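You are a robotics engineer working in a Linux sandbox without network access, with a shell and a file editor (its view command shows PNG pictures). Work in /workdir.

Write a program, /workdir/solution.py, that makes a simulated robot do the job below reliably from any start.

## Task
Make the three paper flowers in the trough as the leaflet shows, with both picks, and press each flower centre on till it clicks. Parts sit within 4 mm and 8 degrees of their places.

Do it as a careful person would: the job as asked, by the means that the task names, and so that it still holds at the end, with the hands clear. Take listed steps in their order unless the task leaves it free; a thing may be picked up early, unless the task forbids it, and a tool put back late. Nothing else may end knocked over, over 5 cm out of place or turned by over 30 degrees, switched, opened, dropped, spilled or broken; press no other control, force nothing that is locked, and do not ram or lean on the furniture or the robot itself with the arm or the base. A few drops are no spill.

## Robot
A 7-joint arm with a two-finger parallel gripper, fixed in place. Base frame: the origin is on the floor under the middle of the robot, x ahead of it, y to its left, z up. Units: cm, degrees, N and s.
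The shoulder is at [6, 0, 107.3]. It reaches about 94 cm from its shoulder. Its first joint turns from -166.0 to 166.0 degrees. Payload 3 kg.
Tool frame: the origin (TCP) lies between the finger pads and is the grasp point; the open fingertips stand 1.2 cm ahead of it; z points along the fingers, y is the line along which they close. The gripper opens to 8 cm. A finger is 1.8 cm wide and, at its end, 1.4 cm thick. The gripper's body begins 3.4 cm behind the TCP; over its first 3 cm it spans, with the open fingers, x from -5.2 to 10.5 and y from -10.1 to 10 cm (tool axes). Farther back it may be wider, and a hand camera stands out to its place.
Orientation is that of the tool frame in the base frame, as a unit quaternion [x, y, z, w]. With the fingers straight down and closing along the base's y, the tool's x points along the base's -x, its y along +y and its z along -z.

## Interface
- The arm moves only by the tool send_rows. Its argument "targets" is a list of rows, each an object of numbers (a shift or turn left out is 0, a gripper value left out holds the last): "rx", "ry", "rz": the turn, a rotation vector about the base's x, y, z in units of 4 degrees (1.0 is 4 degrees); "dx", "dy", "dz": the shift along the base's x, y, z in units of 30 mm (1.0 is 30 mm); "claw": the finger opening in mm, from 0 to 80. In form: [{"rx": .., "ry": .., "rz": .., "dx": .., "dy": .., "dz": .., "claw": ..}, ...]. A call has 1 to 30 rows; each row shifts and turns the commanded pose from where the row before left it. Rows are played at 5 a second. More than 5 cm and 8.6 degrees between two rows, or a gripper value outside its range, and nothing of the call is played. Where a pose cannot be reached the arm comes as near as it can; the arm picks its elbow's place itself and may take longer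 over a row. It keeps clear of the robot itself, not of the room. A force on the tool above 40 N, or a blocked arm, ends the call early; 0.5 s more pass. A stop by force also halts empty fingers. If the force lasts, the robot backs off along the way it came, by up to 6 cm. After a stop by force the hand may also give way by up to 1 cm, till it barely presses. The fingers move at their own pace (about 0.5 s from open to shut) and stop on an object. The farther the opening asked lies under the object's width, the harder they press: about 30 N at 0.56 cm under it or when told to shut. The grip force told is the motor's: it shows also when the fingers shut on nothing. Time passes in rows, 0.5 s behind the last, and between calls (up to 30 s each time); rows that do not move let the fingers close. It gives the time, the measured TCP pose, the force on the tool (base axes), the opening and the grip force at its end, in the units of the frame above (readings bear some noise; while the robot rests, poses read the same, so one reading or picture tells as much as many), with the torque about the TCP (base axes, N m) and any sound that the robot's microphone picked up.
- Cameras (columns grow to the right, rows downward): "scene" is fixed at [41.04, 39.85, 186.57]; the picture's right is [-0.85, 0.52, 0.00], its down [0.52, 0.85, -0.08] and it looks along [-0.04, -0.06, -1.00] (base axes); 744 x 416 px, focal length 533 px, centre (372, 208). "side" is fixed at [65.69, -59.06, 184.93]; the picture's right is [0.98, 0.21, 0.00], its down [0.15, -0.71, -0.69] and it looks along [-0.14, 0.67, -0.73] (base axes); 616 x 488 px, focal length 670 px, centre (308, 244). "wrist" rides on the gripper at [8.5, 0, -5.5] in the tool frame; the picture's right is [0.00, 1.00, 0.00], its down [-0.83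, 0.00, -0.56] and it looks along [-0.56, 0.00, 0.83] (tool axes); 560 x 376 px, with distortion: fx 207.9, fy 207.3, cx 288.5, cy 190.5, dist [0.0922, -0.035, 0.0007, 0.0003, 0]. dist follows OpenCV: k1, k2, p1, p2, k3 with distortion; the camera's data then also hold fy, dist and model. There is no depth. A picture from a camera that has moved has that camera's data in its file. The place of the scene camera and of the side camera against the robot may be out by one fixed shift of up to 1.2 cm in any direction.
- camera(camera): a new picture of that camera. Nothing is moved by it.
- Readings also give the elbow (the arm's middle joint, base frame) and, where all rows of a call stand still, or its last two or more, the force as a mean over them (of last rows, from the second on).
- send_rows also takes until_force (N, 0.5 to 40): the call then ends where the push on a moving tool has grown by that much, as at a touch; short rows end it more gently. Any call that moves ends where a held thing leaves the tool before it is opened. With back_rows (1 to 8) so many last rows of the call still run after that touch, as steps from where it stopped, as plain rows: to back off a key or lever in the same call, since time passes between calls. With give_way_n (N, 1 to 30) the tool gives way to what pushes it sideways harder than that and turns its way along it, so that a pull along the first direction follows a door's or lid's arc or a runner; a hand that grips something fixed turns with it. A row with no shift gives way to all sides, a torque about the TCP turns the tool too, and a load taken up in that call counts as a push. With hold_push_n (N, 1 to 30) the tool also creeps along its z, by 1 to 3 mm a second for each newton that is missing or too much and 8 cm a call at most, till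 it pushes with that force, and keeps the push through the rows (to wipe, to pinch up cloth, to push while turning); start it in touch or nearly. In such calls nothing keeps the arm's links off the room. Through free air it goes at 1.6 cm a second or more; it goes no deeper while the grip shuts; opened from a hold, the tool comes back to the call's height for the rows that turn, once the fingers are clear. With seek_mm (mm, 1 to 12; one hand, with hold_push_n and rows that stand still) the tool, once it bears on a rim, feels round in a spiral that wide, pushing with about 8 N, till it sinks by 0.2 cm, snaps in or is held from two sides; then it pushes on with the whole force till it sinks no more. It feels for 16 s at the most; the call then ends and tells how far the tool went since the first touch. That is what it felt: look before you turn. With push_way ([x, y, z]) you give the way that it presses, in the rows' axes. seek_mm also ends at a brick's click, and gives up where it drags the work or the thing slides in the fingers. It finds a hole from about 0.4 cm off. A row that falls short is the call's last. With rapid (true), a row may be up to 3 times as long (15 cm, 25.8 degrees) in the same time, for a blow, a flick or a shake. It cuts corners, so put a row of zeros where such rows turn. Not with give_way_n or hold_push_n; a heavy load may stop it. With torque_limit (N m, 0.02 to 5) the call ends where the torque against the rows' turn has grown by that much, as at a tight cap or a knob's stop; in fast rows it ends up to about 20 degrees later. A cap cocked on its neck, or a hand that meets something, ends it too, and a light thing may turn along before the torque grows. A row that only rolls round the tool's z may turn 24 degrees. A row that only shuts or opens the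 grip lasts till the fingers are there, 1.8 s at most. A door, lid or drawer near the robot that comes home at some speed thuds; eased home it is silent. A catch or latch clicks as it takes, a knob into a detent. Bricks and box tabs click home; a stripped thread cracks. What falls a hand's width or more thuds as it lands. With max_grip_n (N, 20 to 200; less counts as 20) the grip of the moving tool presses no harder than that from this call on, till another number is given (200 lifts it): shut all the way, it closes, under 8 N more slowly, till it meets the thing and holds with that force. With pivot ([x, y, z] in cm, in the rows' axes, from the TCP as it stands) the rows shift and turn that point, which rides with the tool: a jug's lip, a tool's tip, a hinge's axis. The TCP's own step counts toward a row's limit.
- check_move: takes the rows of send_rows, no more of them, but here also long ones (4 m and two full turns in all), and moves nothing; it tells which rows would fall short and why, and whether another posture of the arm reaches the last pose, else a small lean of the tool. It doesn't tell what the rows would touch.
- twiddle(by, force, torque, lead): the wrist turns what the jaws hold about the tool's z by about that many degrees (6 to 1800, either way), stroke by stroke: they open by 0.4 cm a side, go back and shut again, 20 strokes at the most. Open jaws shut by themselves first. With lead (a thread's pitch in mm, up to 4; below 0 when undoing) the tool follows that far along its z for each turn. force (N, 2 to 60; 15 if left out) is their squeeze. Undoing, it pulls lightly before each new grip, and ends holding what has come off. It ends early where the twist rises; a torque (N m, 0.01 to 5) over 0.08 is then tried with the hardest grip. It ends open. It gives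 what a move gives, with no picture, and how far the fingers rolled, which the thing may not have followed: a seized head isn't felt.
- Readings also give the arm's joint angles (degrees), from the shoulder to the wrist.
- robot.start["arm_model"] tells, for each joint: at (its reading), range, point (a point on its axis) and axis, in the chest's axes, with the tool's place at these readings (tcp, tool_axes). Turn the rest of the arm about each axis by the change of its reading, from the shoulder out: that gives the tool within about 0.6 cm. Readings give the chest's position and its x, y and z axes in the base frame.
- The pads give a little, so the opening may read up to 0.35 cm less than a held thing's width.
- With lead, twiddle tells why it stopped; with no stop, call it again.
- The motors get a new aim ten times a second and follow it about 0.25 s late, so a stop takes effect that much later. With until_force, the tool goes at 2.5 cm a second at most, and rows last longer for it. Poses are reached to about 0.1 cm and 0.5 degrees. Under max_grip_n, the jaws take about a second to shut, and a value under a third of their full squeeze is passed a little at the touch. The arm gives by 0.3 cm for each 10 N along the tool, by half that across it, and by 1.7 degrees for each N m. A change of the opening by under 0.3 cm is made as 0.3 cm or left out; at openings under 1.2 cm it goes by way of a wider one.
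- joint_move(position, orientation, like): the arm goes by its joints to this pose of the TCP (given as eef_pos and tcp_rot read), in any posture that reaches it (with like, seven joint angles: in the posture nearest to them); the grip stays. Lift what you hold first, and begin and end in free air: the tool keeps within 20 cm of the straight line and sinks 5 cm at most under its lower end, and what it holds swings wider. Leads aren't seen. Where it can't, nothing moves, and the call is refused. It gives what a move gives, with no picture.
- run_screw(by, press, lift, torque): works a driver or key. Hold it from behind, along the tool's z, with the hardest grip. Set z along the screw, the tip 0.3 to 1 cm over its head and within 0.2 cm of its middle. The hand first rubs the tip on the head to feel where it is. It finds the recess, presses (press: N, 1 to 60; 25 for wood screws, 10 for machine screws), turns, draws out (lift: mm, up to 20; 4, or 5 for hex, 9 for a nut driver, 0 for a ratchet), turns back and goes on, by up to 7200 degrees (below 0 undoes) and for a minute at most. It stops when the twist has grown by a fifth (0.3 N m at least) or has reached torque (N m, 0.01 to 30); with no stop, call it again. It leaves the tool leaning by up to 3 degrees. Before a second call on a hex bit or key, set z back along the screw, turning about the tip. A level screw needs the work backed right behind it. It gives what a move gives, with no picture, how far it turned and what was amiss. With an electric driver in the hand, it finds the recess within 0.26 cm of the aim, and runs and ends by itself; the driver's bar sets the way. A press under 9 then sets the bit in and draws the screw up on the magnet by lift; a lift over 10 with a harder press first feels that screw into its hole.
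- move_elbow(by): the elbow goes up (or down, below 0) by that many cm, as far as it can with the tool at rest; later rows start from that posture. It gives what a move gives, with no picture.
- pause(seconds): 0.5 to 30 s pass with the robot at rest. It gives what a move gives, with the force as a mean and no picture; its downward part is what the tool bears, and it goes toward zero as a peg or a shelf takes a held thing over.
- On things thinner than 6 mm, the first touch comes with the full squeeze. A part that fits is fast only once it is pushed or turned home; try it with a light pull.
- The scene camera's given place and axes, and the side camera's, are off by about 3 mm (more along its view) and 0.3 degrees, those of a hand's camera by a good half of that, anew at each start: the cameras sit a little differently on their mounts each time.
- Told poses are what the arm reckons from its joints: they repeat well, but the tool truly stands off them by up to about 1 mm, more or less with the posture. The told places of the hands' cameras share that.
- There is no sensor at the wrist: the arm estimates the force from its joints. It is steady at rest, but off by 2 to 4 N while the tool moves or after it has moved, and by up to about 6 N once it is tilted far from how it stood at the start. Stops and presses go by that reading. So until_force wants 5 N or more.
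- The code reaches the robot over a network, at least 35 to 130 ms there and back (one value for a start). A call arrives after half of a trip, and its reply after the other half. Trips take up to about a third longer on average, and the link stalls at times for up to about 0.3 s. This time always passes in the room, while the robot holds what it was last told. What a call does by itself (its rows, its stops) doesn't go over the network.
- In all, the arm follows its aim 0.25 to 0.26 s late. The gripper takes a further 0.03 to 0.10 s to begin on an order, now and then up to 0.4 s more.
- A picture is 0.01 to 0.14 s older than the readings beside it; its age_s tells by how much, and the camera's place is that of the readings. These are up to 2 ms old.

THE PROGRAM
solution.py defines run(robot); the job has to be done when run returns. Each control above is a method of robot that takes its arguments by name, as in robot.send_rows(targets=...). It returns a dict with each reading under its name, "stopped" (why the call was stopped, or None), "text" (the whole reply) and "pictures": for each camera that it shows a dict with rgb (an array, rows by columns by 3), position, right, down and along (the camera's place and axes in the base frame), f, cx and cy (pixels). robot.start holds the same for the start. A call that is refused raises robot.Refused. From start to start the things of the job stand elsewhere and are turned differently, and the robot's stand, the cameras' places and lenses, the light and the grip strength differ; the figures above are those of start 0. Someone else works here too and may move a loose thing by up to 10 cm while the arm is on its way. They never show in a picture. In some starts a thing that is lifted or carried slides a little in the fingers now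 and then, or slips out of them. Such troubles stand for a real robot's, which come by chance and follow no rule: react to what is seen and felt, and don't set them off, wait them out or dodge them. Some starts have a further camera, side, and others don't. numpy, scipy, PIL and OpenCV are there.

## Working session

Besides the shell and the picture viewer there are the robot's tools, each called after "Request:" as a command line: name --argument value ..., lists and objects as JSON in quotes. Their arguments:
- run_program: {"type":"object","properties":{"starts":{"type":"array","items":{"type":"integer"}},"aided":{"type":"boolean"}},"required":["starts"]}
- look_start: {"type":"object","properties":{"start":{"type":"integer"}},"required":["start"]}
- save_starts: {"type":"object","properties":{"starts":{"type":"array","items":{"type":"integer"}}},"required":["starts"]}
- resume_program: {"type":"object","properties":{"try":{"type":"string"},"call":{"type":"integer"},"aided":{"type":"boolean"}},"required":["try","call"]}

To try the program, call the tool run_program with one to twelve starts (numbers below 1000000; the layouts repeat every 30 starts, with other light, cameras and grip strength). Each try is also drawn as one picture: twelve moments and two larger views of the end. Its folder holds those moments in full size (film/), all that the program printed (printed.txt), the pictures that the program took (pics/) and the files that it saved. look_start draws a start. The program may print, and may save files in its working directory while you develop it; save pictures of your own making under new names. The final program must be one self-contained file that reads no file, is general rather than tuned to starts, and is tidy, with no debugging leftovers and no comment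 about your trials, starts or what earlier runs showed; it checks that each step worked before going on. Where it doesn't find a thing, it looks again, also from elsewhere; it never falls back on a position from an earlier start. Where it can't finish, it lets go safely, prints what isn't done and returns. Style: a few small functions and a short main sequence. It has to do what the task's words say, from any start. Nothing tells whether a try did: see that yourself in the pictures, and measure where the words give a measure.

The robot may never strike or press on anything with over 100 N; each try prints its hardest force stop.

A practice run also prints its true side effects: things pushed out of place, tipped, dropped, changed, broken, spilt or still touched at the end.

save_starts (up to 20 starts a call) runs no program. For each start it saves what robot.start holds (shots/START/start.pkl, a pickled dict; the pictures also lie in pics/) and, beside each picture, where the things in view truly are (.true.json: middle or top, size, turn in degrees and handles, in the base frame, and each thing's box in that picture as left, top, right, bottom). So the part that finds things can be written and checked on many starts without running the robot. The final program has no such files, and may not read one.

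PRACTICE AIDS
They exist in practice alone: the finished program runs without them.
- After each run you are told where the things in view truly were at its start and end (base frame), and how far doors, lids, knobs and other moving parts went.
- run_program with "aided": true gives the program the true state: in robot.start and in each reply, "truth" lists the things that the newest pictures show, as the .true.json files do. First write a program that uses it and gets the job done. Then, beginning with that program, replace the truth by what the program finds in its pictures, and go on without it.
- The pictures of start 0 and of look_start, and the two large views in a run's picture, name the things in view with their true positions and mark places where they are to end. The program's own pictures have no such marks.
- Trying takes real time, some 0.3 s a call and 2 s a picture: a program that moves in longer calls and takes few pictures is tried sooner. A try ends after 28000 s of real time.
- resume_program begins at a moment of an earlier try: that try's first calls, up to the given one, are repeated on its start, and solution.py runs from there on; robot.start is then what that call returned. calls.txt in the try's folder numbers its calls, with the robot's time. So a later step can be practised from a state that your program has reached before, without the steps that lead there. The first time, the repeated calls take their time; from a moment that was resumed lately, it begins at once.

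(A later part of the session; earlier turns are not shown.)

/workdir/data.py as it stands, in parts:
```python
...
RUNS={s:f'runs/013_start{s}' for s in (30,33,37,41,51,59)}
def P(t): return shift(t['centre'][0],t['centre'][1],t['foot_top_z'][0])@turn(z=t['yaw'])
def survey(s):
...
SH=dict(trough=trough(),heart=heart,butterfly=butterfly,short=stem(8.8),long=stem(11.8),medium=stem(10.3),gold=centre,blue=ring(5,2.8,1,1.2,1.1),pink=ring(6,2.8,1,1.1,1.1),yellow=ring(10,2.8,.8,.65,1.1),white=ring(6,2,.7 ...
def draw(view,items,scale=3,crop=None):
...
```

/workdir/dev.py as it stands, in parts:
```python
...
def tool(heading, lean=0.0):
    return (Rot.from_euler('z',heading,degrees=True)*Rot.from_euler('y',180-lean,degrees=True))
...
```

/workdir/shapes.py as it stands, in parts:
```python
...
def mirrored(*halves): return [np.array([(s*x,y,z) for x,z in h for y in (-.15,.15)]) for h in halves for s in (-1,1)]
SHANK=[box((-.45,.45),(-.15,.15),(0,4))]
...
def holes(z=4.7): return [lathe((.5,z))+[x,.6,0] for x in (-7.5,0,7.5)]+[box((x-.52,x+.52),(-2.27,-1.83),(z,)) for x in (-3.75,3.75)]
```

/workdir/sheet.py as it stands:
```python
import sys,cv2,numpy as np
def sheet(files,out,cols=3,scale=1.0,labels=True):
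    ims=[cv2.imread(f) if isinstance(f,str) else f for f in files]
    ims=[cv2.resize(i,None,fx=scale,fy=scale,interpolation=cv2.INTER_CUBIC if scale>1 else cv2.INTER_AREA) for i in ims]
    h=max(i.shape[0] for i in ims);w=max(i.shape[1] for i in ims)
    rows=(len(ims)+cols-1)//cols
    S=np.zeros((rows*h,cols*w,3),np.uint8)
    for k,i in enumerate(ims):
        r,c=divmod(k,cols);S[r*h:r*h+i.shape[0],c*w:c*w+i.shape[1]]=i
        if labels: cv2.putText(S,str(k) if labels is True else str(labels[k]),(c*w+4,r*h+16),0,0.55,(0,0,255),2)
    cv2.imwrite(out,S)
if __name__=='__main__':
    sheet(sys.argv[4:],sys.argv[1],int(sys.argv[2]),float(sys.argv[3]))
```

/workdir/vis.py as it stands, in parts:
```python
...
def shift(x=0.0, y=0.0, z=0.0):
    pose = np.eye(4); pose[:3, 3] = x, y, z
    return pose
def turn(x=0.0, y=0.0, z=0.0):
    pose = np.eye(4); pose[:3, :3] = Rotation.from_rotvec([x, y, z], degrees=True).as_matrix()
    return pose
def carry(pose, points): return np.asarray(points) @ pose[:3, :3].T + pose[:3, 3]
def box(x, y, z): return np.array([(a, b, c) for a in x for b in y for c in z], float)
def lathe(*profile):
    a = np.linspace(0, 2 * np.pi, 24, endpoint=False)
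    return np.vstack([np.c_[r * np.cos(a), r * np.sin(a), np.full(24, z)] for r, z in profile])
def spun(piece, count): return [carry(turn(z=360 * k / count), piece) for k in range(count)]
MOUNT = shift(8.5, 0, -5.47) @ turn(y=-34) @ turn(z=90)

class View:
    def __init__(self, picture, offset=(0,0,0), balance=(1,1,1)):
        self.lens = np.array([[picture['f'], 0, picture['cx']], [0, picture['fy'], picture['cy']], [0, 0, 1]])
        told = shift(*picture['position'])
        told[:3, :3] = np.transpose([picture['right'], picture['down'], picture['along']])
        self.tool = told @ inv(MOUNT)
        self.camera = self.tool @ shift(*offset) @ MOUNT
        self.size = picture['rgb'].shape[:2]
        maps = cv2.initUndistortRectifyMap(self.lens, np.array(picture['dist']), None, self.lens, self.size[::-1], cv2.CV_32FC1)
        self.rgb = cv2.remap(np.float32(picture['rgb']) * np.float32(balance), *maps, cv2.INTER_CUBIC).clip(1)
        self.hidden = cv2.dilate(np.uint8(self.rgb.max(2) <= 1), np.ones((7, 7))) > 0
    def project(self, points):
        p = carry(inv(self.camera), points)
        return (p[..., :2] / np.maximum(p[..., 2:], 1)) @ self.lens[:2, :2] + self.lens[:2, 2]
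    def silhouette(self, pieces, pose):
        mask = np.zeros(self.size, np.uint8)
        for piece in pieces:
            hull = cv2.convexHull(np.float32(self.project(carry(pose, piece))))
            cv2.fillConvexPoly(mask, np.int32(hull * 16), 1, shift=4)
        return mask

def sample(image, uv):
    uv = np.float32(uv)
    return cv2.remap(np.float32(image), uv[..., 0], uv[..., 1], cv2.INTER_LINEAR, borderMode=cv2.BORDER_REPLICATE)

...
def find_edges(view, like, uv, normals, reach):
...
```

View /workdir/tmp/a.png

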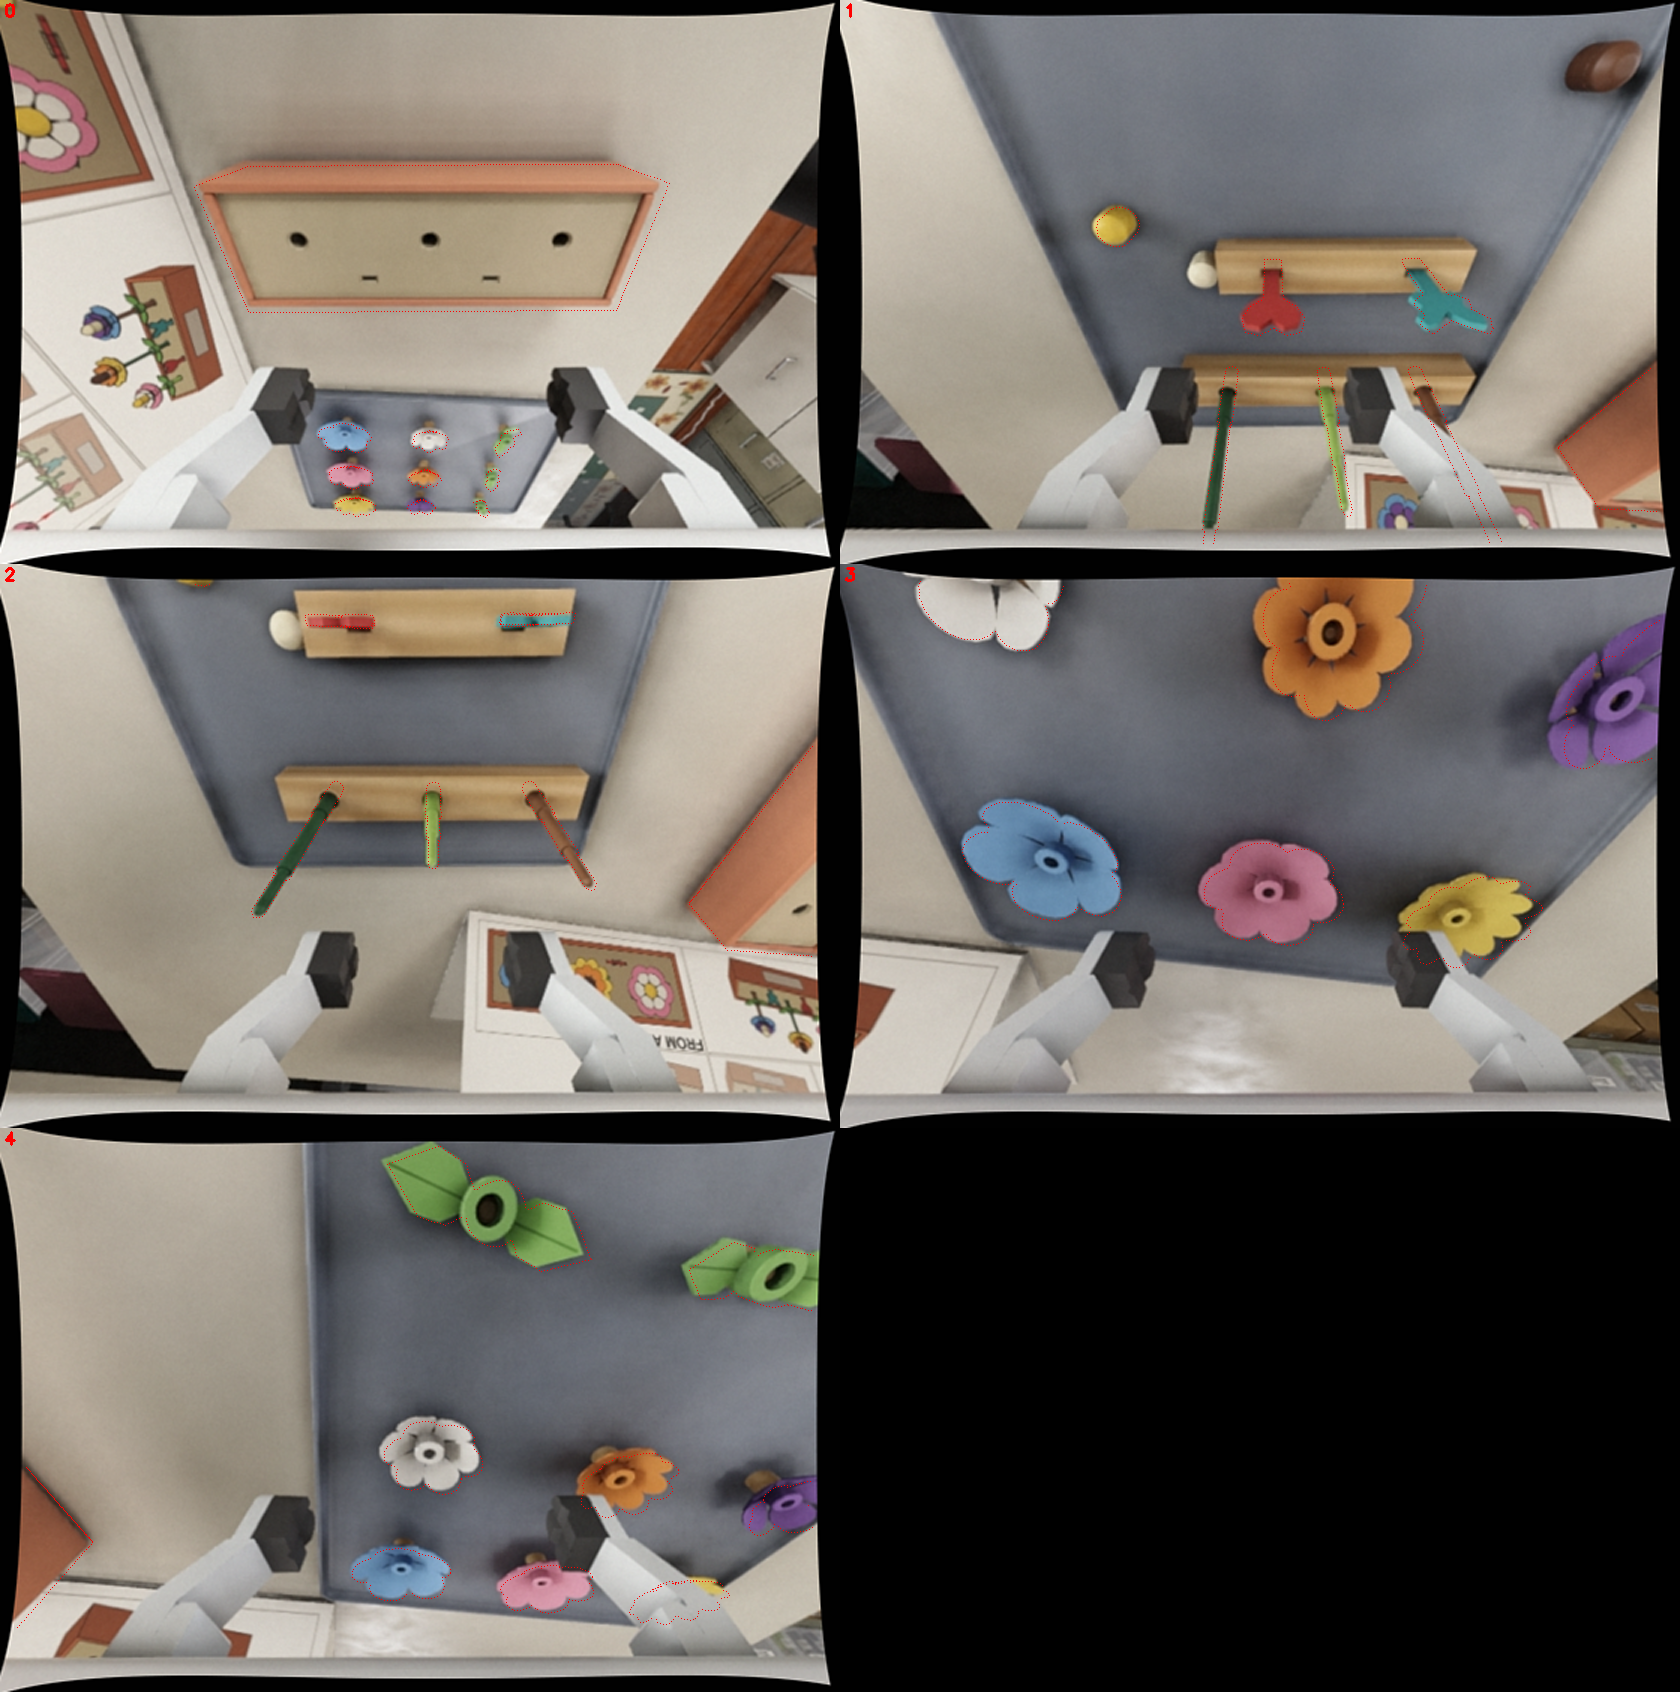

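```bash
cd /workdir; python3 - <<'E'
import re
s=open('vis.py').read()
s=s.replace("""        self.rgb = cv2.remap(np.float32(picture['rgb']) * np.float32(balance), *maps, cv2.INTER_CUBIC).clip(1)
        self.hidden = cv2.dilate(np.uint8(self.rgb.max(2) <= 1), np.ones((7, 7))) > 0
""","""        rgb = cv2.remap(np.float32(picture['rgb']), *maps, cv2.INTER_CUBIC).clip(1)
        self.hidden = cv2.dilate(np.uint8(rgb.max(2) <= 1), np.ones((7, 7))) > 0
        grey = rgb[(rgb.min(2) > 0.78 * rgb.max(2)) & (rgb.max(2) < 250) & ~self.hidden]
        self.rgb = rgb / np.median(grey[grey[:, 1] >= np.percentile(grey[:, 1], 65)], axis=0) * 200
        self.hsv = cv2.cvtColor(cv2.GaussianBlur(self.rgb / 200, (0, 0), 0.7), cv2.COLOR_RGB2HSV)
        self.hidden |= cv2.dilate(self.silhouette(fingers(gap), self.tool), np.ones((5,5))) > 0
""").replace("offset=(0,0,0), balance=(1,1,1)","gap=8, offset=(0,0,0)")
s=s.replace("class View:","""def fingers(gap):
    y = gap / 2
    return spun(box((-.9, .9), (y, y + 1.4), (-.8, 1.15)), 2) + spun(np.r_[box((-.9, .9), (y + .9, y + 1.7), (-.8,)), box((-1.3, 1.3), (y + .8, y + 3.6), (-3.4,))], 2) + [box((-2.2, 2.2), (-10, 10), (-3.4, -4))]

class View:""")
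open('vis.py','w').write(s)
E
cat > tmp/col.py <<'E'
import sys; sys.path.insert(0,'/workdir')
from data import *
np.set_printoptions(precision=2,suppress=True,linewidth=200)
from sheet import sheet
S={}
for s in RUNS:
    L,poses=survey(s)
    ext={'soil':([box((-10,10),(1.5,3),(4.7,))],poses['trough']),'trough':([box((-11,-5),(y,),(.5,4)) for y in (-3.8,3.8)],poses['trough']),'rack':([box((1,5),(-1.3,1.3),(2,))],poses['short']),'tray':([box((-8,8),(-2,2),(-.8,))],poses['orange']@turn(z=0)@shift(0,4.5*np.sign(1),0)),'hole':(holes(),poses['trough'])}
    for l,p in L[1:]:
        v=View(p,l['gap'])
        for n in list(poses)+['soil','rack','tray','hole']:
            sh,po=ext.get(n) or (SH[n],poses[n])
            if n=='trough': sh=[sh[int(carry(inv(po),v.camera[:3,3])[1]>0)]]
            if n in('short','long','medium'): sh=sh[1:]
            if n in('heart','butterfly'): sh=sh[1:]
            if norm(po[:3,3]-v.camera[:3,3])>33: continue
            m=(cv2.erode(v.silhouette(sh,po),np.ones((5,5)))>0)&~v.hidden
            if m.sum()>12: S.setdefault(n.rstrip('012'),{}).setdefault(s,[]).append(v.hsv[m][np.linspace(0,m.sum()-1,100).astype(int)])
for n,d in S.items():
    A=np.vstack([np.vstack(x) for x in d.values()]);h0=np.degrees(np.angle(np.exp(1j*np.radians(A[:,0])).mean()));f=lambda h:(h-h0+180)%360-180+h0
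    print('%-10s'%n,'H',np.percentile(f(A[:,0]),[10,50,90]).round(),'S',np.percentile(A[:,1],[10,50,90]),'V',np.percentile(A[:,2],[10,50,90]),' | ',' '.join('%d,%.2f,%.2f'%(np.median(f(np.vstack(x)[:,0])),*np.median(np.vstack(x)[:,1:],0)) for x in d.values()))
L,poses=survey(37);ims=[]
for k in (2,8):
    v=View(L[k][1],L[k][0]['gap']);im=np.uint8(v.rgb.clip(0,255));im[v.hidden,0]//=2;ims.append(im[...,::-1])
sheet(ims,'tmp/a.png',2,1.6)
E
python3 tmp/col.py
```

```text
trough     H [17. 18. 21.] S [0.3 0.4 0.5] V [0.72 0.86 1.02]  |  17,0.44,0.79 20,0.34,0.98 18,0.46,0.84 18,0.34,0.88 18,0.48,0.75 17,0.32,0.98
soil       H [38. 40. 45.] S [0.12 0.15 0.18] V [0.82 0.93 1.03]  |  41,0.16,0.86 43,0.13,0.97 39,0.20,0.82 38,0.17,0.90 40,0.14,0.93 40,0.13,0.93
hole       H [35. 39. 44.] S [0.12 0.21 0.44] V [0.15 0.5  0.97]  |  36,0.42,0.19 41,0.18,0.82 39,0.22,0.61 37,0.23,0.54 39,0.27,0.32 39,0.17,0.62
gold       H [44. 49. 54.] S [0.28 0.55 0.67] V [0.64 0.96 1.09]  |  50,0.55,1.01 46,0.55,0.83 47,0.62,0.94 51,0.52,0.99 49,0.55,0.93 53,0.48,1.03
heart      H [-1.  1. 33.] S [0.26 0.58 0.66] V [0.69 0.82 0.98]  |  0,0.60,0.75 16,0.30,0.85 0,0.61,0.84 0,0.40,0.79 4,0.53,0.82 0,0.59,0.79
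butterfly  H [ 37. 186. 188.] S [0.19 0.49 0.6 ] V [0.57 0.74 0.94]  |  185,0.49,0.60 40,0.31,0.76 186,0.52,0.78 183,0.33,0.72 184,0.43,0.74 187,0.56,0.71
short      H [80. 84. 87.] S [0.24 0.4  0.48] V [0.72 0.83 0.99]  |  84,0.46,0.74 82,0.38,0.77 84,0.45,0.87 83,0.34,0.90 82,0.40,0.84 83,0.35,0.87
rack       H [35. 37. 38.] S [0.26 0.32 0.37] V [0.83 0.91 0.97]  |  36,0.33,0.88 36,0.30,0.94 36,0.37,0.86 35,0.32,0.91 37,0.33,0.90 36,0.29,0.93
long       H [128. 136. 148.] S [0.12 0.36 0.42] V [0.31 0.4  0.7 ]  |  133,0.39,0.32 133,0.32,0.43 136,0.39,0.40 136,0.21,0.56 134,0.40,0.39 141,0.37,0.38
medium     H [20. 22. 25.] S [0.24 0.42 0.49] V [0.53 0.67 0.83]  |  21,0.47,0.54 22,0.29,0.66 22,0.47,0.62 22,0.42,0.71 24,0.42,0.74 21,0.36,0.71
orange     H [22. 28. 33.] S [0.52 0.64 0.74] V [0.65 0.92 1.1 ]  |  27,0.66,0.87 28,0.62,0.92 28,0.65,0.95 28,0.65,0.94 28,0.66,0.91 29,0.62,0.93
leaf       H [ 96.  99. 109.] S [0.24 0.39 0.48] V [0.5  0.78 0.97]  |  99,0.40,0.77 98,0.35,0.78 99,0.41,0.77 97,0.40,0.80 99,0.38,0.78 100,0.38,0.78
blue       H [-153. -149. -146.] S [0.31 0.42 0.51] V [0.78 1.04 1.2 ]  |  -147,0.45,1.01 -149,0.38,1.05 -148,0.45,1.06 -148,0.42,1.02 -149,0.40,1.03 -150,0.37,1.06
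pink       H [-41. -30. -24.] S [0.19 0.29 0.38] V [0.82 1.03 1.15]  |  -29,0.31,0.98 -31,0.25,1.06 -29,0.32,1.00 -29,0.28,1.03 -28,0.29,1.03 -31,0.26,1.04
yellow     H [47. 50. 55.] S [0.39 0.52 0.61] V [0.81 1.04 1.17]  |  49,0.51,1.00 51,0.49,1.05 48,0.55,1.01 50,0.52,1.07 49,0.53,1.03 50,0.50,1.04
white      H [-150. -135.   15.] S [0.01 0.03 0.06] V [0.65 1.01 1.19]  |  -136,0.04,0.98 -139,0.03,1.02 -136,0.04,1.04 -134,0.03,1.00 -129,0.03,1.05 -134,0.02,1.00
purple     H [-100.  -96.  -93.] S [0.37 0.45 0.52] V [0.41 0.75 0.96]  |  -95,0.46,0.71 -94,0.40,0.81 -96,0.48,0.73 -94,0.44,0.78 -95,0.44,0.75 -96,0.45,0.75
tray       H [-141. -137. -130.] S [0.12 0.16 0.2 ] V [0.61 0.74 0.86]  |  -137,0.17,0.68 -137,0.14,0.76 -136,0.17,0.68 -136,0.16,0.74 -137,0.15,0.74 -138,0.16,0.78
```

View /workdir/tmp/a.png

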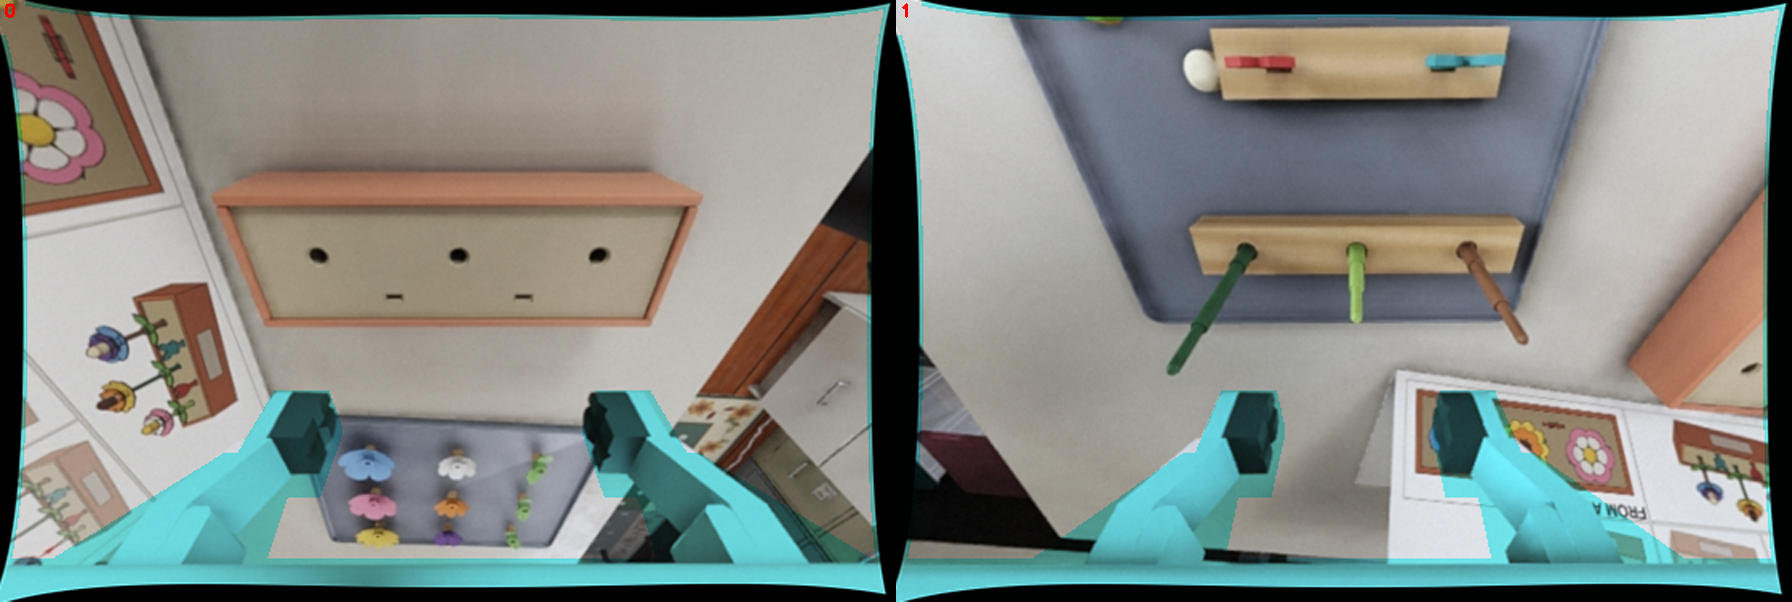

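```bash
cd /workdir; cat >> vis.py <<'E'

COLOURS = {  # hue, its tolerance, saturation from-to, brightness from-to
    'trough': (18, 6, .27, .62, .55, 1.2), 'dark': (0, 999, 0, 1, 0, .5), 'wood': (36, 6, .24, .55, .45, 1.1),
    'tray': (223, 18, .1, .26, .4, .95), 'heart': (0, 9, .4, .8, .35, 1.15), 'butterfly': (186, 12, .3, .75, .3, 1.15),
    'short': (84, 9, .3, .65, .5, 1.25), 'long': (135, 16, .22, .65, .15, .65), 'medium': (22, 7, .3, .62, .35, .9),
    'leaf': (100, 9, .28, .65, .3, 1.1), 'blue': (211, 8, .3, .65, .5, 1.4), 'pink': (331, 14, .18, .55, .55, 1.35),
    'yellow': (50, 7, .38, .75, .55, 1.35), 'white': (0, 999, 0, .06, .75, 1.4), 'orange': (28, 7, .5, .85, .5, 1.3),
    'purple': (265, 10, .3, .65, .3, 1.15), 'gold': (49, 7, .35, .8, .5, 1.3)}
def likeness(view, colour):
    hue, tolerance, s0, s1, v0, v1 = COLOURS[colour]
    h, s, v = cv2.split(view.hsv)
    off = (((h - hue + 180) % 360 - 180) / tolerance) ** 2 + ((s - s.clip(s0, s1)) / (.015 + .15 * s0)) ** 2 + ((v - v.clip(v0, v1)) / .1) ** 2
    return np.exp(-off / 2)
E
cat > bundle.py <<'E'
import sys; sys.path.insert(0,'/workdir')
from data import *
import scipy.sparse as sp, scipy.sparse.linalg as spl, pickle
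np.set_printoptions(precision=3,suppress=True,linewidth=200)
def ring2(n):
    def f(R,a,b,z1,slope,th):
        t=np.linspace(-np.pi/2,np.pi/2,11)
        x=np.r_[.4,R-a+a*np.cos(t),.4];y=np.r_[-.3,b*np.sin(t),.3];z=z1-slope*(R-np.hypot(x,y))
        return spun(np.r_[np.c_[x,y,z],np.c_[x,y,z-th]],n)+[lathe((.6,0),(.6,.8))]
    return f
def stem2(L): return lambda r1,r2,r3,dz: [lathe((r1,0),(r1,4)),lathe((r2,4),(r2,L-2.4)),lathe((r3,L-2.4),(r3,L-dz),(.12,L))]
def tips(gap,x1,x0,y0,y1,y2,z1,z0): return spun(np.r_[box((x0,x1),(gap/2+y0,gap/2+y1),(z1,)),box((x0,x1),(gap/2+y0,gap/2+y2),(z0,))],1)
def tips2(gap,*a):
    p=tips(gap,*a)[0];return [p,p*[1,-1,1]]
def leaf2(z0,z1,x1,y1,x2,y2,x3,r,h): return [lathe((r,0),(r,h))]+spun(np.array([(x,s*y,z0+(z1-z0)*(x-.6)/2.25-d) for x,y in ((.6,.2),(x1,y1),(x2,y2),(x3,0)) for s in (-1,1) for d in (0,.1)]),2)
M={'trough':(lambda a,b,c,d,h,e:[np.r_[box((-a,a),(-b,b),(h-e,h)),box((-c,c),(-d,d),(0,))]],[11.5,3.8,11.4,3.7,4.9,.3],'trough',0),
 'hole':(lambda z,r,y,ys,w,t:[lathe((r,z))+[x,y,0] for x in (-7.5,0,7.5)]+[box((x-w,x+w),(ys-t,ys+t),(z,)) for x in (-3.75,3.75)],[4.6,.5,.6,-2.05,.52,.22],'dark',0),
 'blue':(ring2(5),[2.8,1,1.2,1.1,.4,.08],'blue',0),'pink':(ring2(6),[2.8,1,1.1,1.1,.4,.08],'pink',0),'yellow':(ring2(10),[2.8,.8,.65,1.1,.4,.08],'yellow',0),
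 'white':(ring2(6),[2,.7,.75,1.0,.55,.08],'white',0),'orange':(ring2(8),[2,.6,.6,1.0,.55,.08],'orange',0),'purple':(ring2(5),[2,.7,.8,1.0,.55,.08],'purple',0),
 'leaf':(leaf2,[.3,.85,1.1,.68,1.85,.75,2.85,.7,.9],'leaf',0),
 'gold':(lambda r,h,r2,h2,r3,h3:[lathe((r,0),(r,h),(r2,h2),(r3,h3),(0,1.6))],[.8,1.1,.68,1.35,.4,1.53],'gold',0),
 'short':(stem2(8.8),[.45,.35,.24,.2],'short',2.3),'long':(stem2(11.8),[.45,.35,.24,.2],'long',2.3),'medium':(stem2(10.3),[.45,.35,.24,.2],'medium',2.3),
 'heart':(lambda a,b,c,d,e,f,g,h,i,j:SHANK+mirrored([(0,3.4),(.45,a),(b,c),(d,e),(f,g),(h,i),(0,j)]),[3.65,1,4.15,1.3,4.9,1.15,5.5,.55,5.7,5.25],'heart',1.7),
 'butterfly':(lambda a,b,c,d,e,f,g,h,i,j,k:SHANK+mirrored([(0,4),(a,b),(c,d),(e,f),(0,g)],[(0,3.7),(h,i),(j,k),(a,b),(0,4.5)]),[.95,4.45,1.4,5.1,1.15,5.7,4.85,.7,3.4,1.2,3.75],'butterfly',1.7),
 'tips':(tips2,[.88,-.88,.0,1.0,1.1,1.1,-.7],'dark',-9)}
def samples(view,pieces,pose,floor,hidden=True):
    flat=np.vstack(pieces);off=np.cumsum([0]+[len(p) for p in pieces]);A,B,S,N=[],[],[],[]
    for o,piece in zip(off,pieces):
        uv=view.project(carry(pose,piece));a=cv2.convexHull(np.float32(uv),returnPoints=False)[:,0];b=np.roll(a,-1)
        sides=uv[b]-uv[a];length=norm(sides,axis=1)
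        k,share=np.divmod(np.interp(np.arange(0,length.sum(),2),np.r_[0,length.cumsum()],np.arange(len(a)+1)),1);k=k.astype(int)%len(a)
        A.append(a[k]+o);B.append(b[k]+o);S.append(share);N.append(sides[k,::-1]*[1,-1]/length[k,None])
    A,B,S,N=map(np.concatenate,(A,B,S,N));P=flat[A]+S[:,None]*(flat[B]-flat[A]);uv=view.project(carry(pose,P))
    free=(sample(view.silhouette(pieces,pose),(uv+2*N)[None])[0]<.5)&(P[:,2]>floor)
    if hidden: free&=sample(view.hidden,uv[None])[0]==0
    return A[free],B[free],S[free],N[free]
idx={};sig=[];
def var(key,s):
    if key not in idx: idx[key]=slice(len(sig),len(sig)+len(s));sig.extend(s)
    return idx[key]
obs=[];VIEW={};POSE={}
for s in RUNS:
    L,poses=survey(s)
    var(('cam',s),[.15]*3+[np.radians(.18)]*3);var(('bias',s),[.2])
    for k,(l,p) in enumerate(L):
        if k==0: continue
        v=View(p,l['gap']);v.gap=l['gap'];v.tool0=v.tool.copy();VIEW[s,k]=v;var(('arm',s,k),[.05]*3+[np.radians(.08)]*3)
        obs.append((s,k,'tips',None))
        for n,po in poses.items():
            uv=v.project(po[:3,3]);d=norm(po[:3,3]-v.camera[:3,3])
            if d<(34 if n=='trough' else 24) and 40<uv[0]<520 and 20<uv[1]<250 and (n!='trough' or l['tag']=='trough'):
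                POSE[s,n]=po;var(('pose',s,n),([.15,.15,.04] if n in('heart','butterfly','short','long','medium') else [.05,.05,.04])+list(np.radians([.1,.1,.5] if n=='trough' else [3,3,1])))
                for m in (['trough','hole'] if n=='trough' else [n.rstrip('012')]): obs.append((s,k,m,n))
for m in M: var(('shape',m),[.25]*len(M[m][1]))
sig=np.array(sig);x=np.zeros(len(sig))
def six(d): T=turn(*np.degrees(d[3:]));T[:3,3]=d[:3];return T
def world(T,d): U=six(d)@T;U[:3,3]=T[:3,3]+d[:3];return U
LIKE={}
for it,reach in enumerate([6,5,4,3,2,2,1.5,1.5]):
    rows=[];rs=[];stat={}
    for s,k,m,n in obs:
        v=VIEW[s,k];v.tool=world(v.tool0,x[idx['arm',s,k]]);d=x[idx['cam',s]];v.camera=world(MOUNT,d);v.camera=v.tool@v.camera
        fn,p0,col,floor=M[m];th=np.array(p0)+x[idx['shape',m]]
        f=(lambda *a:fn(v.gap,*a)) if m=='tips' else fn
        pieces=f(*th);pose=v.tool if n is None else world(POSE[s,n],x[idx['pose',s,n]])
        A,B,S,N=samples(v,pieces,pose,floor,n is not None)
        pts=lambda t:(lambda F:F[A]+S[:,None]*(F[B]-F[A]))(np.vstack(f(*t)))
        if m=='tips':
            keep=(N[:,0]*np.sign(pts(th)[:,1]))>-.3;A,B,S,N=A[keep],B[keep],S[keep],N[keep]
        if len(A)<5: continue
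        X=carry(pose,pts(th));uv=v.project(X);r,w=find_edges(v,likeness(v,col),uv,N,reach)
        r=r-x[idx['bias',s]];w=w/(1+(r/(.3*reach))**2)
        c=carry(inv(v.camera),X);g=np.c_[N,-(N*c[:,:2]/c[:,2:]).sum(1)]*208/c[:,2:]@v.camera[:3,:3].T
        Rt=v.tool[:3,:3];J={('cam',s):np.c_[-g@Rt,-np.cross(X-v.camera[:3,3],g)@Rt],('bias',s):np.ones((len(r),1))}
        J['shape',m]=np.array([(((pts(th+e*1e-3)-pts(th))*1e3)@pose[:3,:3].T*g).sum(1) for e in np.eye(len(th))]).T
        if n: J['pose',s,n]=np.c_[g,np.cross(X-pose[:3,3],g)];J['arm',s,k]=-np.c_[g,np.cross(X-v.tool[:3,3],g)]
        cols=np.concatenate([np.arange(idx[q].start,idx[q].stop) for q in J]);Jm=np.hstack(list(J.values()))*np.sqrt(w)[:,None]
        rows.append((cols,Jm.T@Jm,Jm.T@(r*np.sqrt(w))));stat.setdefault(m,[]).append((np.sqrt((w*r*r).sum()/(w.sum()+1e-9)),w.mean()))
    H=np.diag(1/sig**2);b=-x/sig**2
    for cols,h,g in rows: H[np.ix_(cols,cols)]+=h;b[cols]+=g
    x+=np.linalg.solve(H,b)
for m in M: print(m,np.array(M[m][1])+x[idx['shape',m]],np.mean(stat[m],0),len(stat[m]))
for s in RUNS: print(s,x[idx['cam',s]][:3],np.degrees(x[idx['cam',s]][3:]),x[idx['bias',s]],'arm',np.mean([x[idx['arm',s,k]][:3] for ss,k in VIEW if ss==s],0),np.std([x[idx['arm',s,k]][:3] for ss,k in VIEW if ss==s],0))
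for s in RUNS: print(s,{n:np.degrees(x[idx['pose',s,n]][3:5]).round().tolist() for ss,n in POSE if ss==s and n in('heart','butterfly','short','long','medium','pink','white','leaf0')})
from sheet import sheet
ims=[]
for m in M:
    c=[(norm((VIEW[s,k].tool if n is None else POSE[s,n])[:3,3]-VIEW[s,k].camera[:3,3])+abs(VIEW[s,k].project(POSE[s,n][:3,3])-[288,170]).sum()/15 if n else 0,s,k,n) for s,k,mm,n in obs if mm==m and s==37];_,s,k,n=min(c)
    v=VIEW[s,k];fn,p0,col,floor=M[m];th=np.array(p0)+x[idx['shape',m]]
    ims.append(draw(v,[(fn(*([v.gap]*(n is None)),*th)[:1 if n is None else 99],v.tool if n is None else world(POSE[s,n],x[idx['pose',s,n]]))],1.5 if m=='trough' else 2.2 if m=='hole' else 4.5,(480,400)))
sheet(ims,'tmp/a.png',4)
E
time python3 bundle.py
```

```text
trough [11.635  3.932 11.566  3.951  4.822  0.308] [0.217 0.795] 12
hole [ 4.464  0.424  0.628 -1.974  0.467  0.149] [0.235 0.774] 12
blue [2.804 0.823 1.314 1.162 0.709 0.041] [0.215 0.797] 12
pink [2.803 0.85  1.177 1.162 0.662 0.064] [0.204 0.826] 18
yellow [2.809 0.812 0.685 1.148 0.522 0.067] [0.181 0.859] 12
white [2.005 0.539 0.792 1.058 0.977 0.06 ] [0.245 0.747] 23
orange [2.    0.569 0.619 1.057 0.882 0.056] [0.244 0.76 ] 35
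purple [2.007 0.568 0.888 1.038 0.757 0.016] [0.35  0.599] 24
leaf [0.334 0.949 1.073 0.695 1.855 0.75  2.825 0.694 0.896] [0.262 0.674] 53
gold [0.794 1.28  0.736 1.405 0.4   1.53 ] [0.208 0.775] 12
short [0.435 0.333 0.216 0.142] [0.369 0.562] 29
long [0.409 0.306 0.21  0.19 ] [0.25  0.725] 18
medium [0.429 0.326 0.218 0.169] [0.289 0.68 ] 18
heart [3.74  0.99  4.272 1.275 4.94  1.086 5.527 0.524 5.716 5.219] [0.307 0.673] 30
butterfly [0.906 4.49  1.399 5.175 1.128 5.834 4.942 0.86  3.431 1.189 3.75 ] [0.335 0.631] 29
tips [ 0.957 -0.959 -0.     0.88   0.887  0.896 -0.464] [0.236 0.771] 108
30 [ 0.07  -0.066 -0.063] [-0.085  0.048 -0.174] [0.102] arm [-0.016 -0.017 -0.034] [0.019 0.028 0.028]
33 [ 0.341  0.149 -0.19 ] [-0.161 -0.178  0.031] [0.005] arm [ 0.012  0.004 -0.009] [0.074 0.039 0.023]
37 [ 0.001  0.098 -0.244] [-0.083 -0.115  0.103] [0.177] arm [-0.005  0.005  0.001] [0.031 0.031 0.025]
41 [ 0.22  -0.107 -0.178] [0.076 0.123 0.028] [0.139] arm [ 0.013 -0.025  0.031] [0.022 0.022 0.024]
51 [-0.18   0.054  0.222] [ 0.064 -0.099 -0.052] [0.193] arm [-0.002 -0.01   0.005] [0.014 0.023 0.012]
59 [ 0.09  -0.13  -0.022] [ 0.096 -0.187 -0.026] [0.096] arm [-0.009  0.013  0.013] [0.018 0.022 0.014]
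30 {'heart': [-1.0, 1.0], 'butterfly': [-1.0, -0.0], 'short': [-0.0, -0.0], 'long': [-0.0, 0.0], 'medium': [-0.0, 0.0], 'pink': [0.0, 0.0], 'white': [0.0, -0.0], 'leaf0': [0.0, 1.0]}
33 {'heart': [-1.0, -0.0], 'butterfly': [-1.0, -0.0], 'short': [-0.0, -0.0], 'long': [-0.0, 1.0], 'medium': [-0.0, 0.0], 'pink': [0.0, 0.0], 'white': [0.0, -0.0], 'leaf0': [0.0, -1.0]}
37 {'heart': [-1.0, 1.0], 'butterfly': [-1.0, 1.0], 'short': [0.0, -0.0], 'long': [0.0, -0.0], 'medium': [-0.0, -0.0], 'pink': [0.0, 0.0], 'white': [0.0, 0.0], 'leaf0': [-0.0, 1.0]}
41 {'heart': [-0.0, 1.0], 'butterfly': [-0.0, 0.0], 'short': [-0.0, 0.0], 'long': [0.0, -0.0], 'medium': [-0.0, 0.0], 'pink': [0.0, 0.0], 'white': [1.0, -0.0], 'leaf0': [1.0, 1.0]}
51 {'heart': [-1.0, 0.0], 'butterfly': [-1.0, 1.0], 'short': [-0.0, 0.0], 'long': [0.0, 0.0], 'medium': [-0.0, 0.0], 'pink': [0.0, 1.0], 'white': [0.0, 0.0], 'leaf0': [0.0, 1.0]}
59 {'heart': [-1.0, -1.0], 'butterfly': [-1.0, -0.0], 'short': [-0.0, -1.0], 'long': [0.0, -1.0], 'medium': [-0.0, -0.0], 'pink': [0.0, 0.0], 'white': [0.0, -0.0], 'leaf0': [0.0, 1.0]}Traceback (most recent call last):
  File "/workdir/bundle.py", line 90, in <module>
    ims.append(draw(v,[(fn(*([v.gap]*(n is None)),*th)[:1 if n is None else 99],v.tool if n is None else world(POSE[s,n],x[idx['pose',s,n]]))],1.5 if m=='trough' else 2.2 if m=='hole' else 4.5,(480,400)))
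               ~~~~^^^^^^^^^^^^^^^^^^^^^^^^^^^^^^^^^^^^^^^^^^^^^^^^^^^^^^^^^^^^^^^^^^^^^^^^^^^^^^^^^^^^^^^^^^^^^^^^^^^^^^^^^^^^^^^^^^^^^^^^^^^^^^^^^^^^^^^^^^^^^^^^^^^^^^^^^^^^^^^^^^^^^^^^^^^^^^^^^^^^^^^^
  File "/workdir/data.py", line 25, in draw
    c=np.vstack(U);c=((c.min(0)+c.max(0))/2).astype(int);im=cv2.getRectSubPix(im,crop,(float(c[0]),float(c[1])))
                       ~~~~~^^^
    return umr_minimum(a, axis, None, out, keepdims, initial, where)
ValueError: zero-size array to reduction operation minimum which has no identity

real	0m26.756s
user	0m25.660s
sys	0m0.971s
```

View /workdir/tmp/a.png

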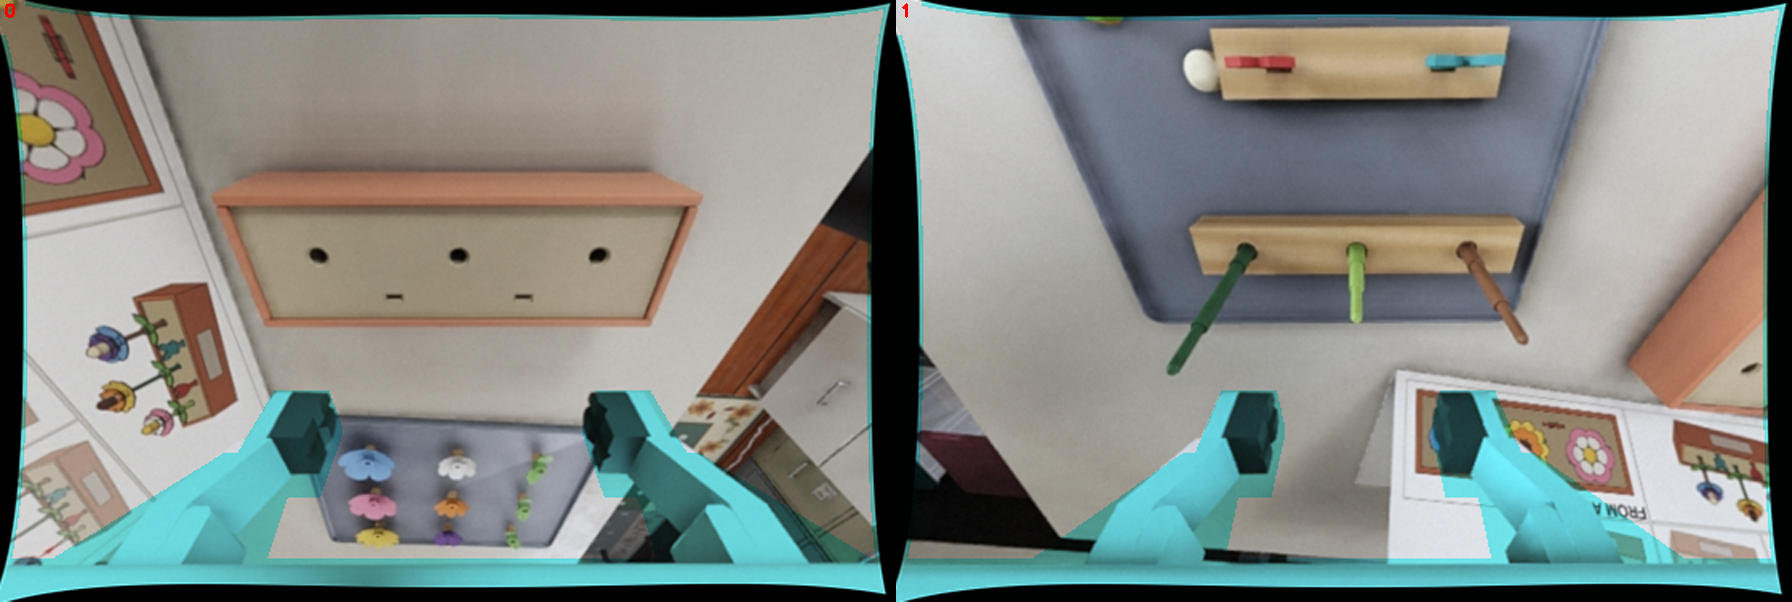

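```bash
cd /workdir; sed -i 's/^    ims.append(draw(v,\[(fn/    v.hidden[:]=0;ims.append(draw(v,[(fn/' bundle.py; python3 bundle.py >/dev/null
```

```text
(no output)
```

View /workdir/tmp/a.png

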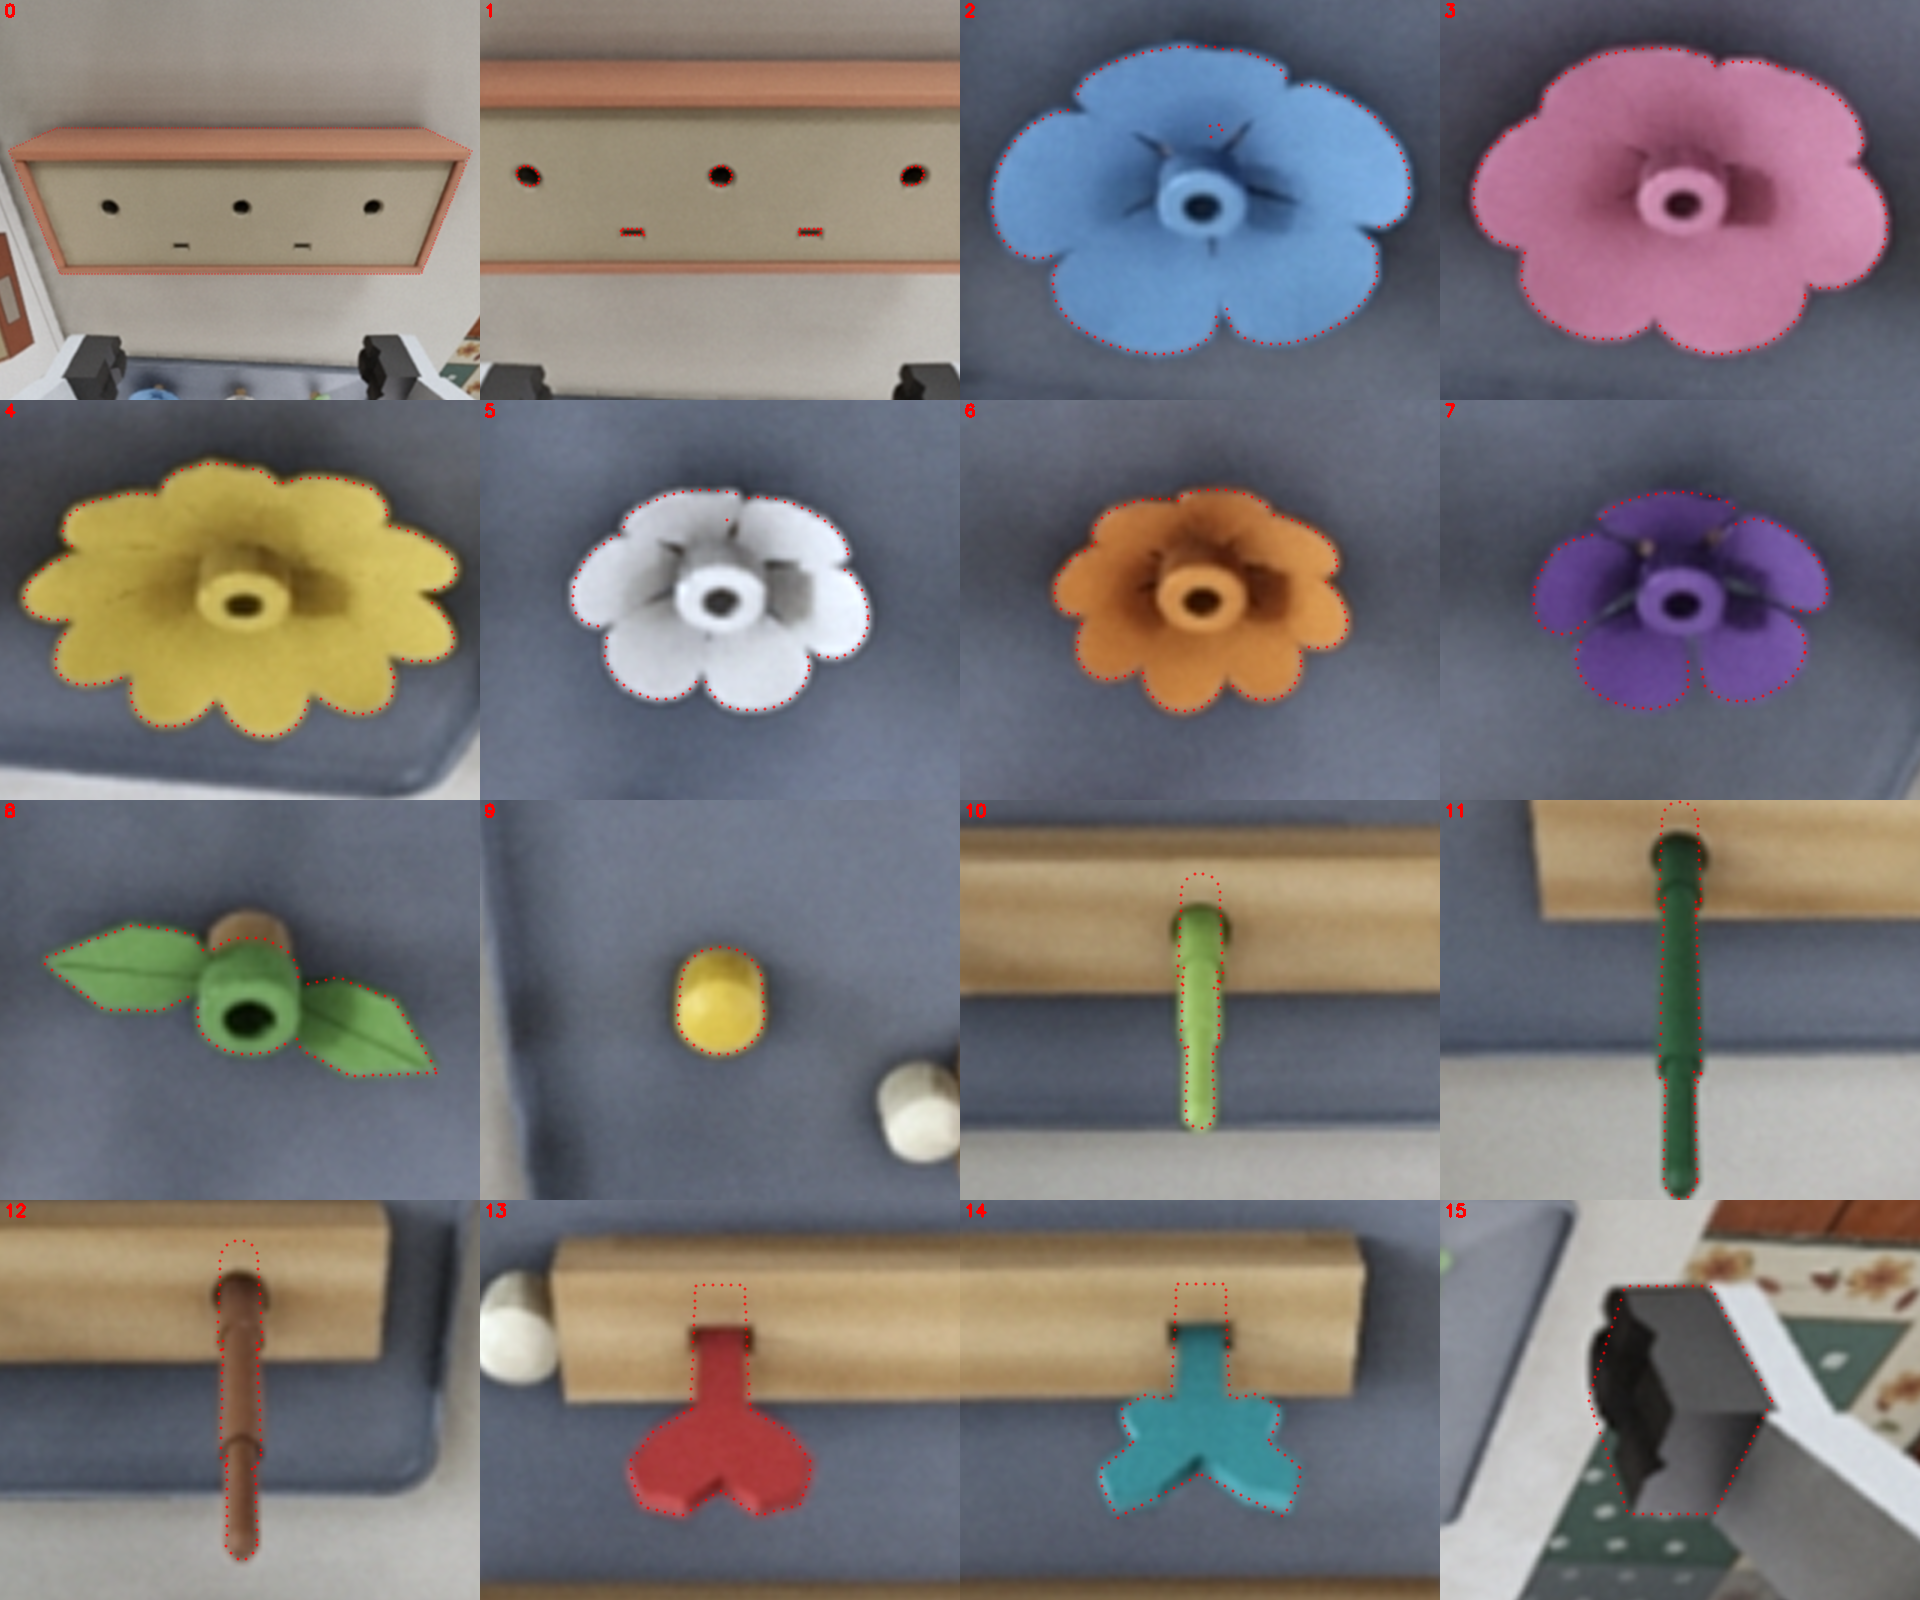

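```bash
cd /workdir; cat > tmp/c2.py <<'E'
import sys; sys.path.insert(0,'/workdir')
from data import *
from sheet import sheet
np.set_printoptions(precision=2,suppress=True,linewidth=200)
ims=[]
for s in RUNS:
    L,poses=survey(s)
    for k in (4,):
        v=View(L[k][1],L[k][0]['gap']);ims.append(np.uint8(v.rgb.clip(0,255))[...,::-1].copy())
        r,g,b=cv2.split(cv2.GaussianBlur(v.rgb,(0,0),1));y=((r+g)/2-b)/((r+g)/2);ims.append(cv2.cvtColor(np.uint8((y*700+100).clip(0,255)),cv2.COLOR_GRAY2BGR))
sheet(ims,'tmp/a.png',4,.88)
E
python3 tmp/c2.py
```

```text
(no output)
```

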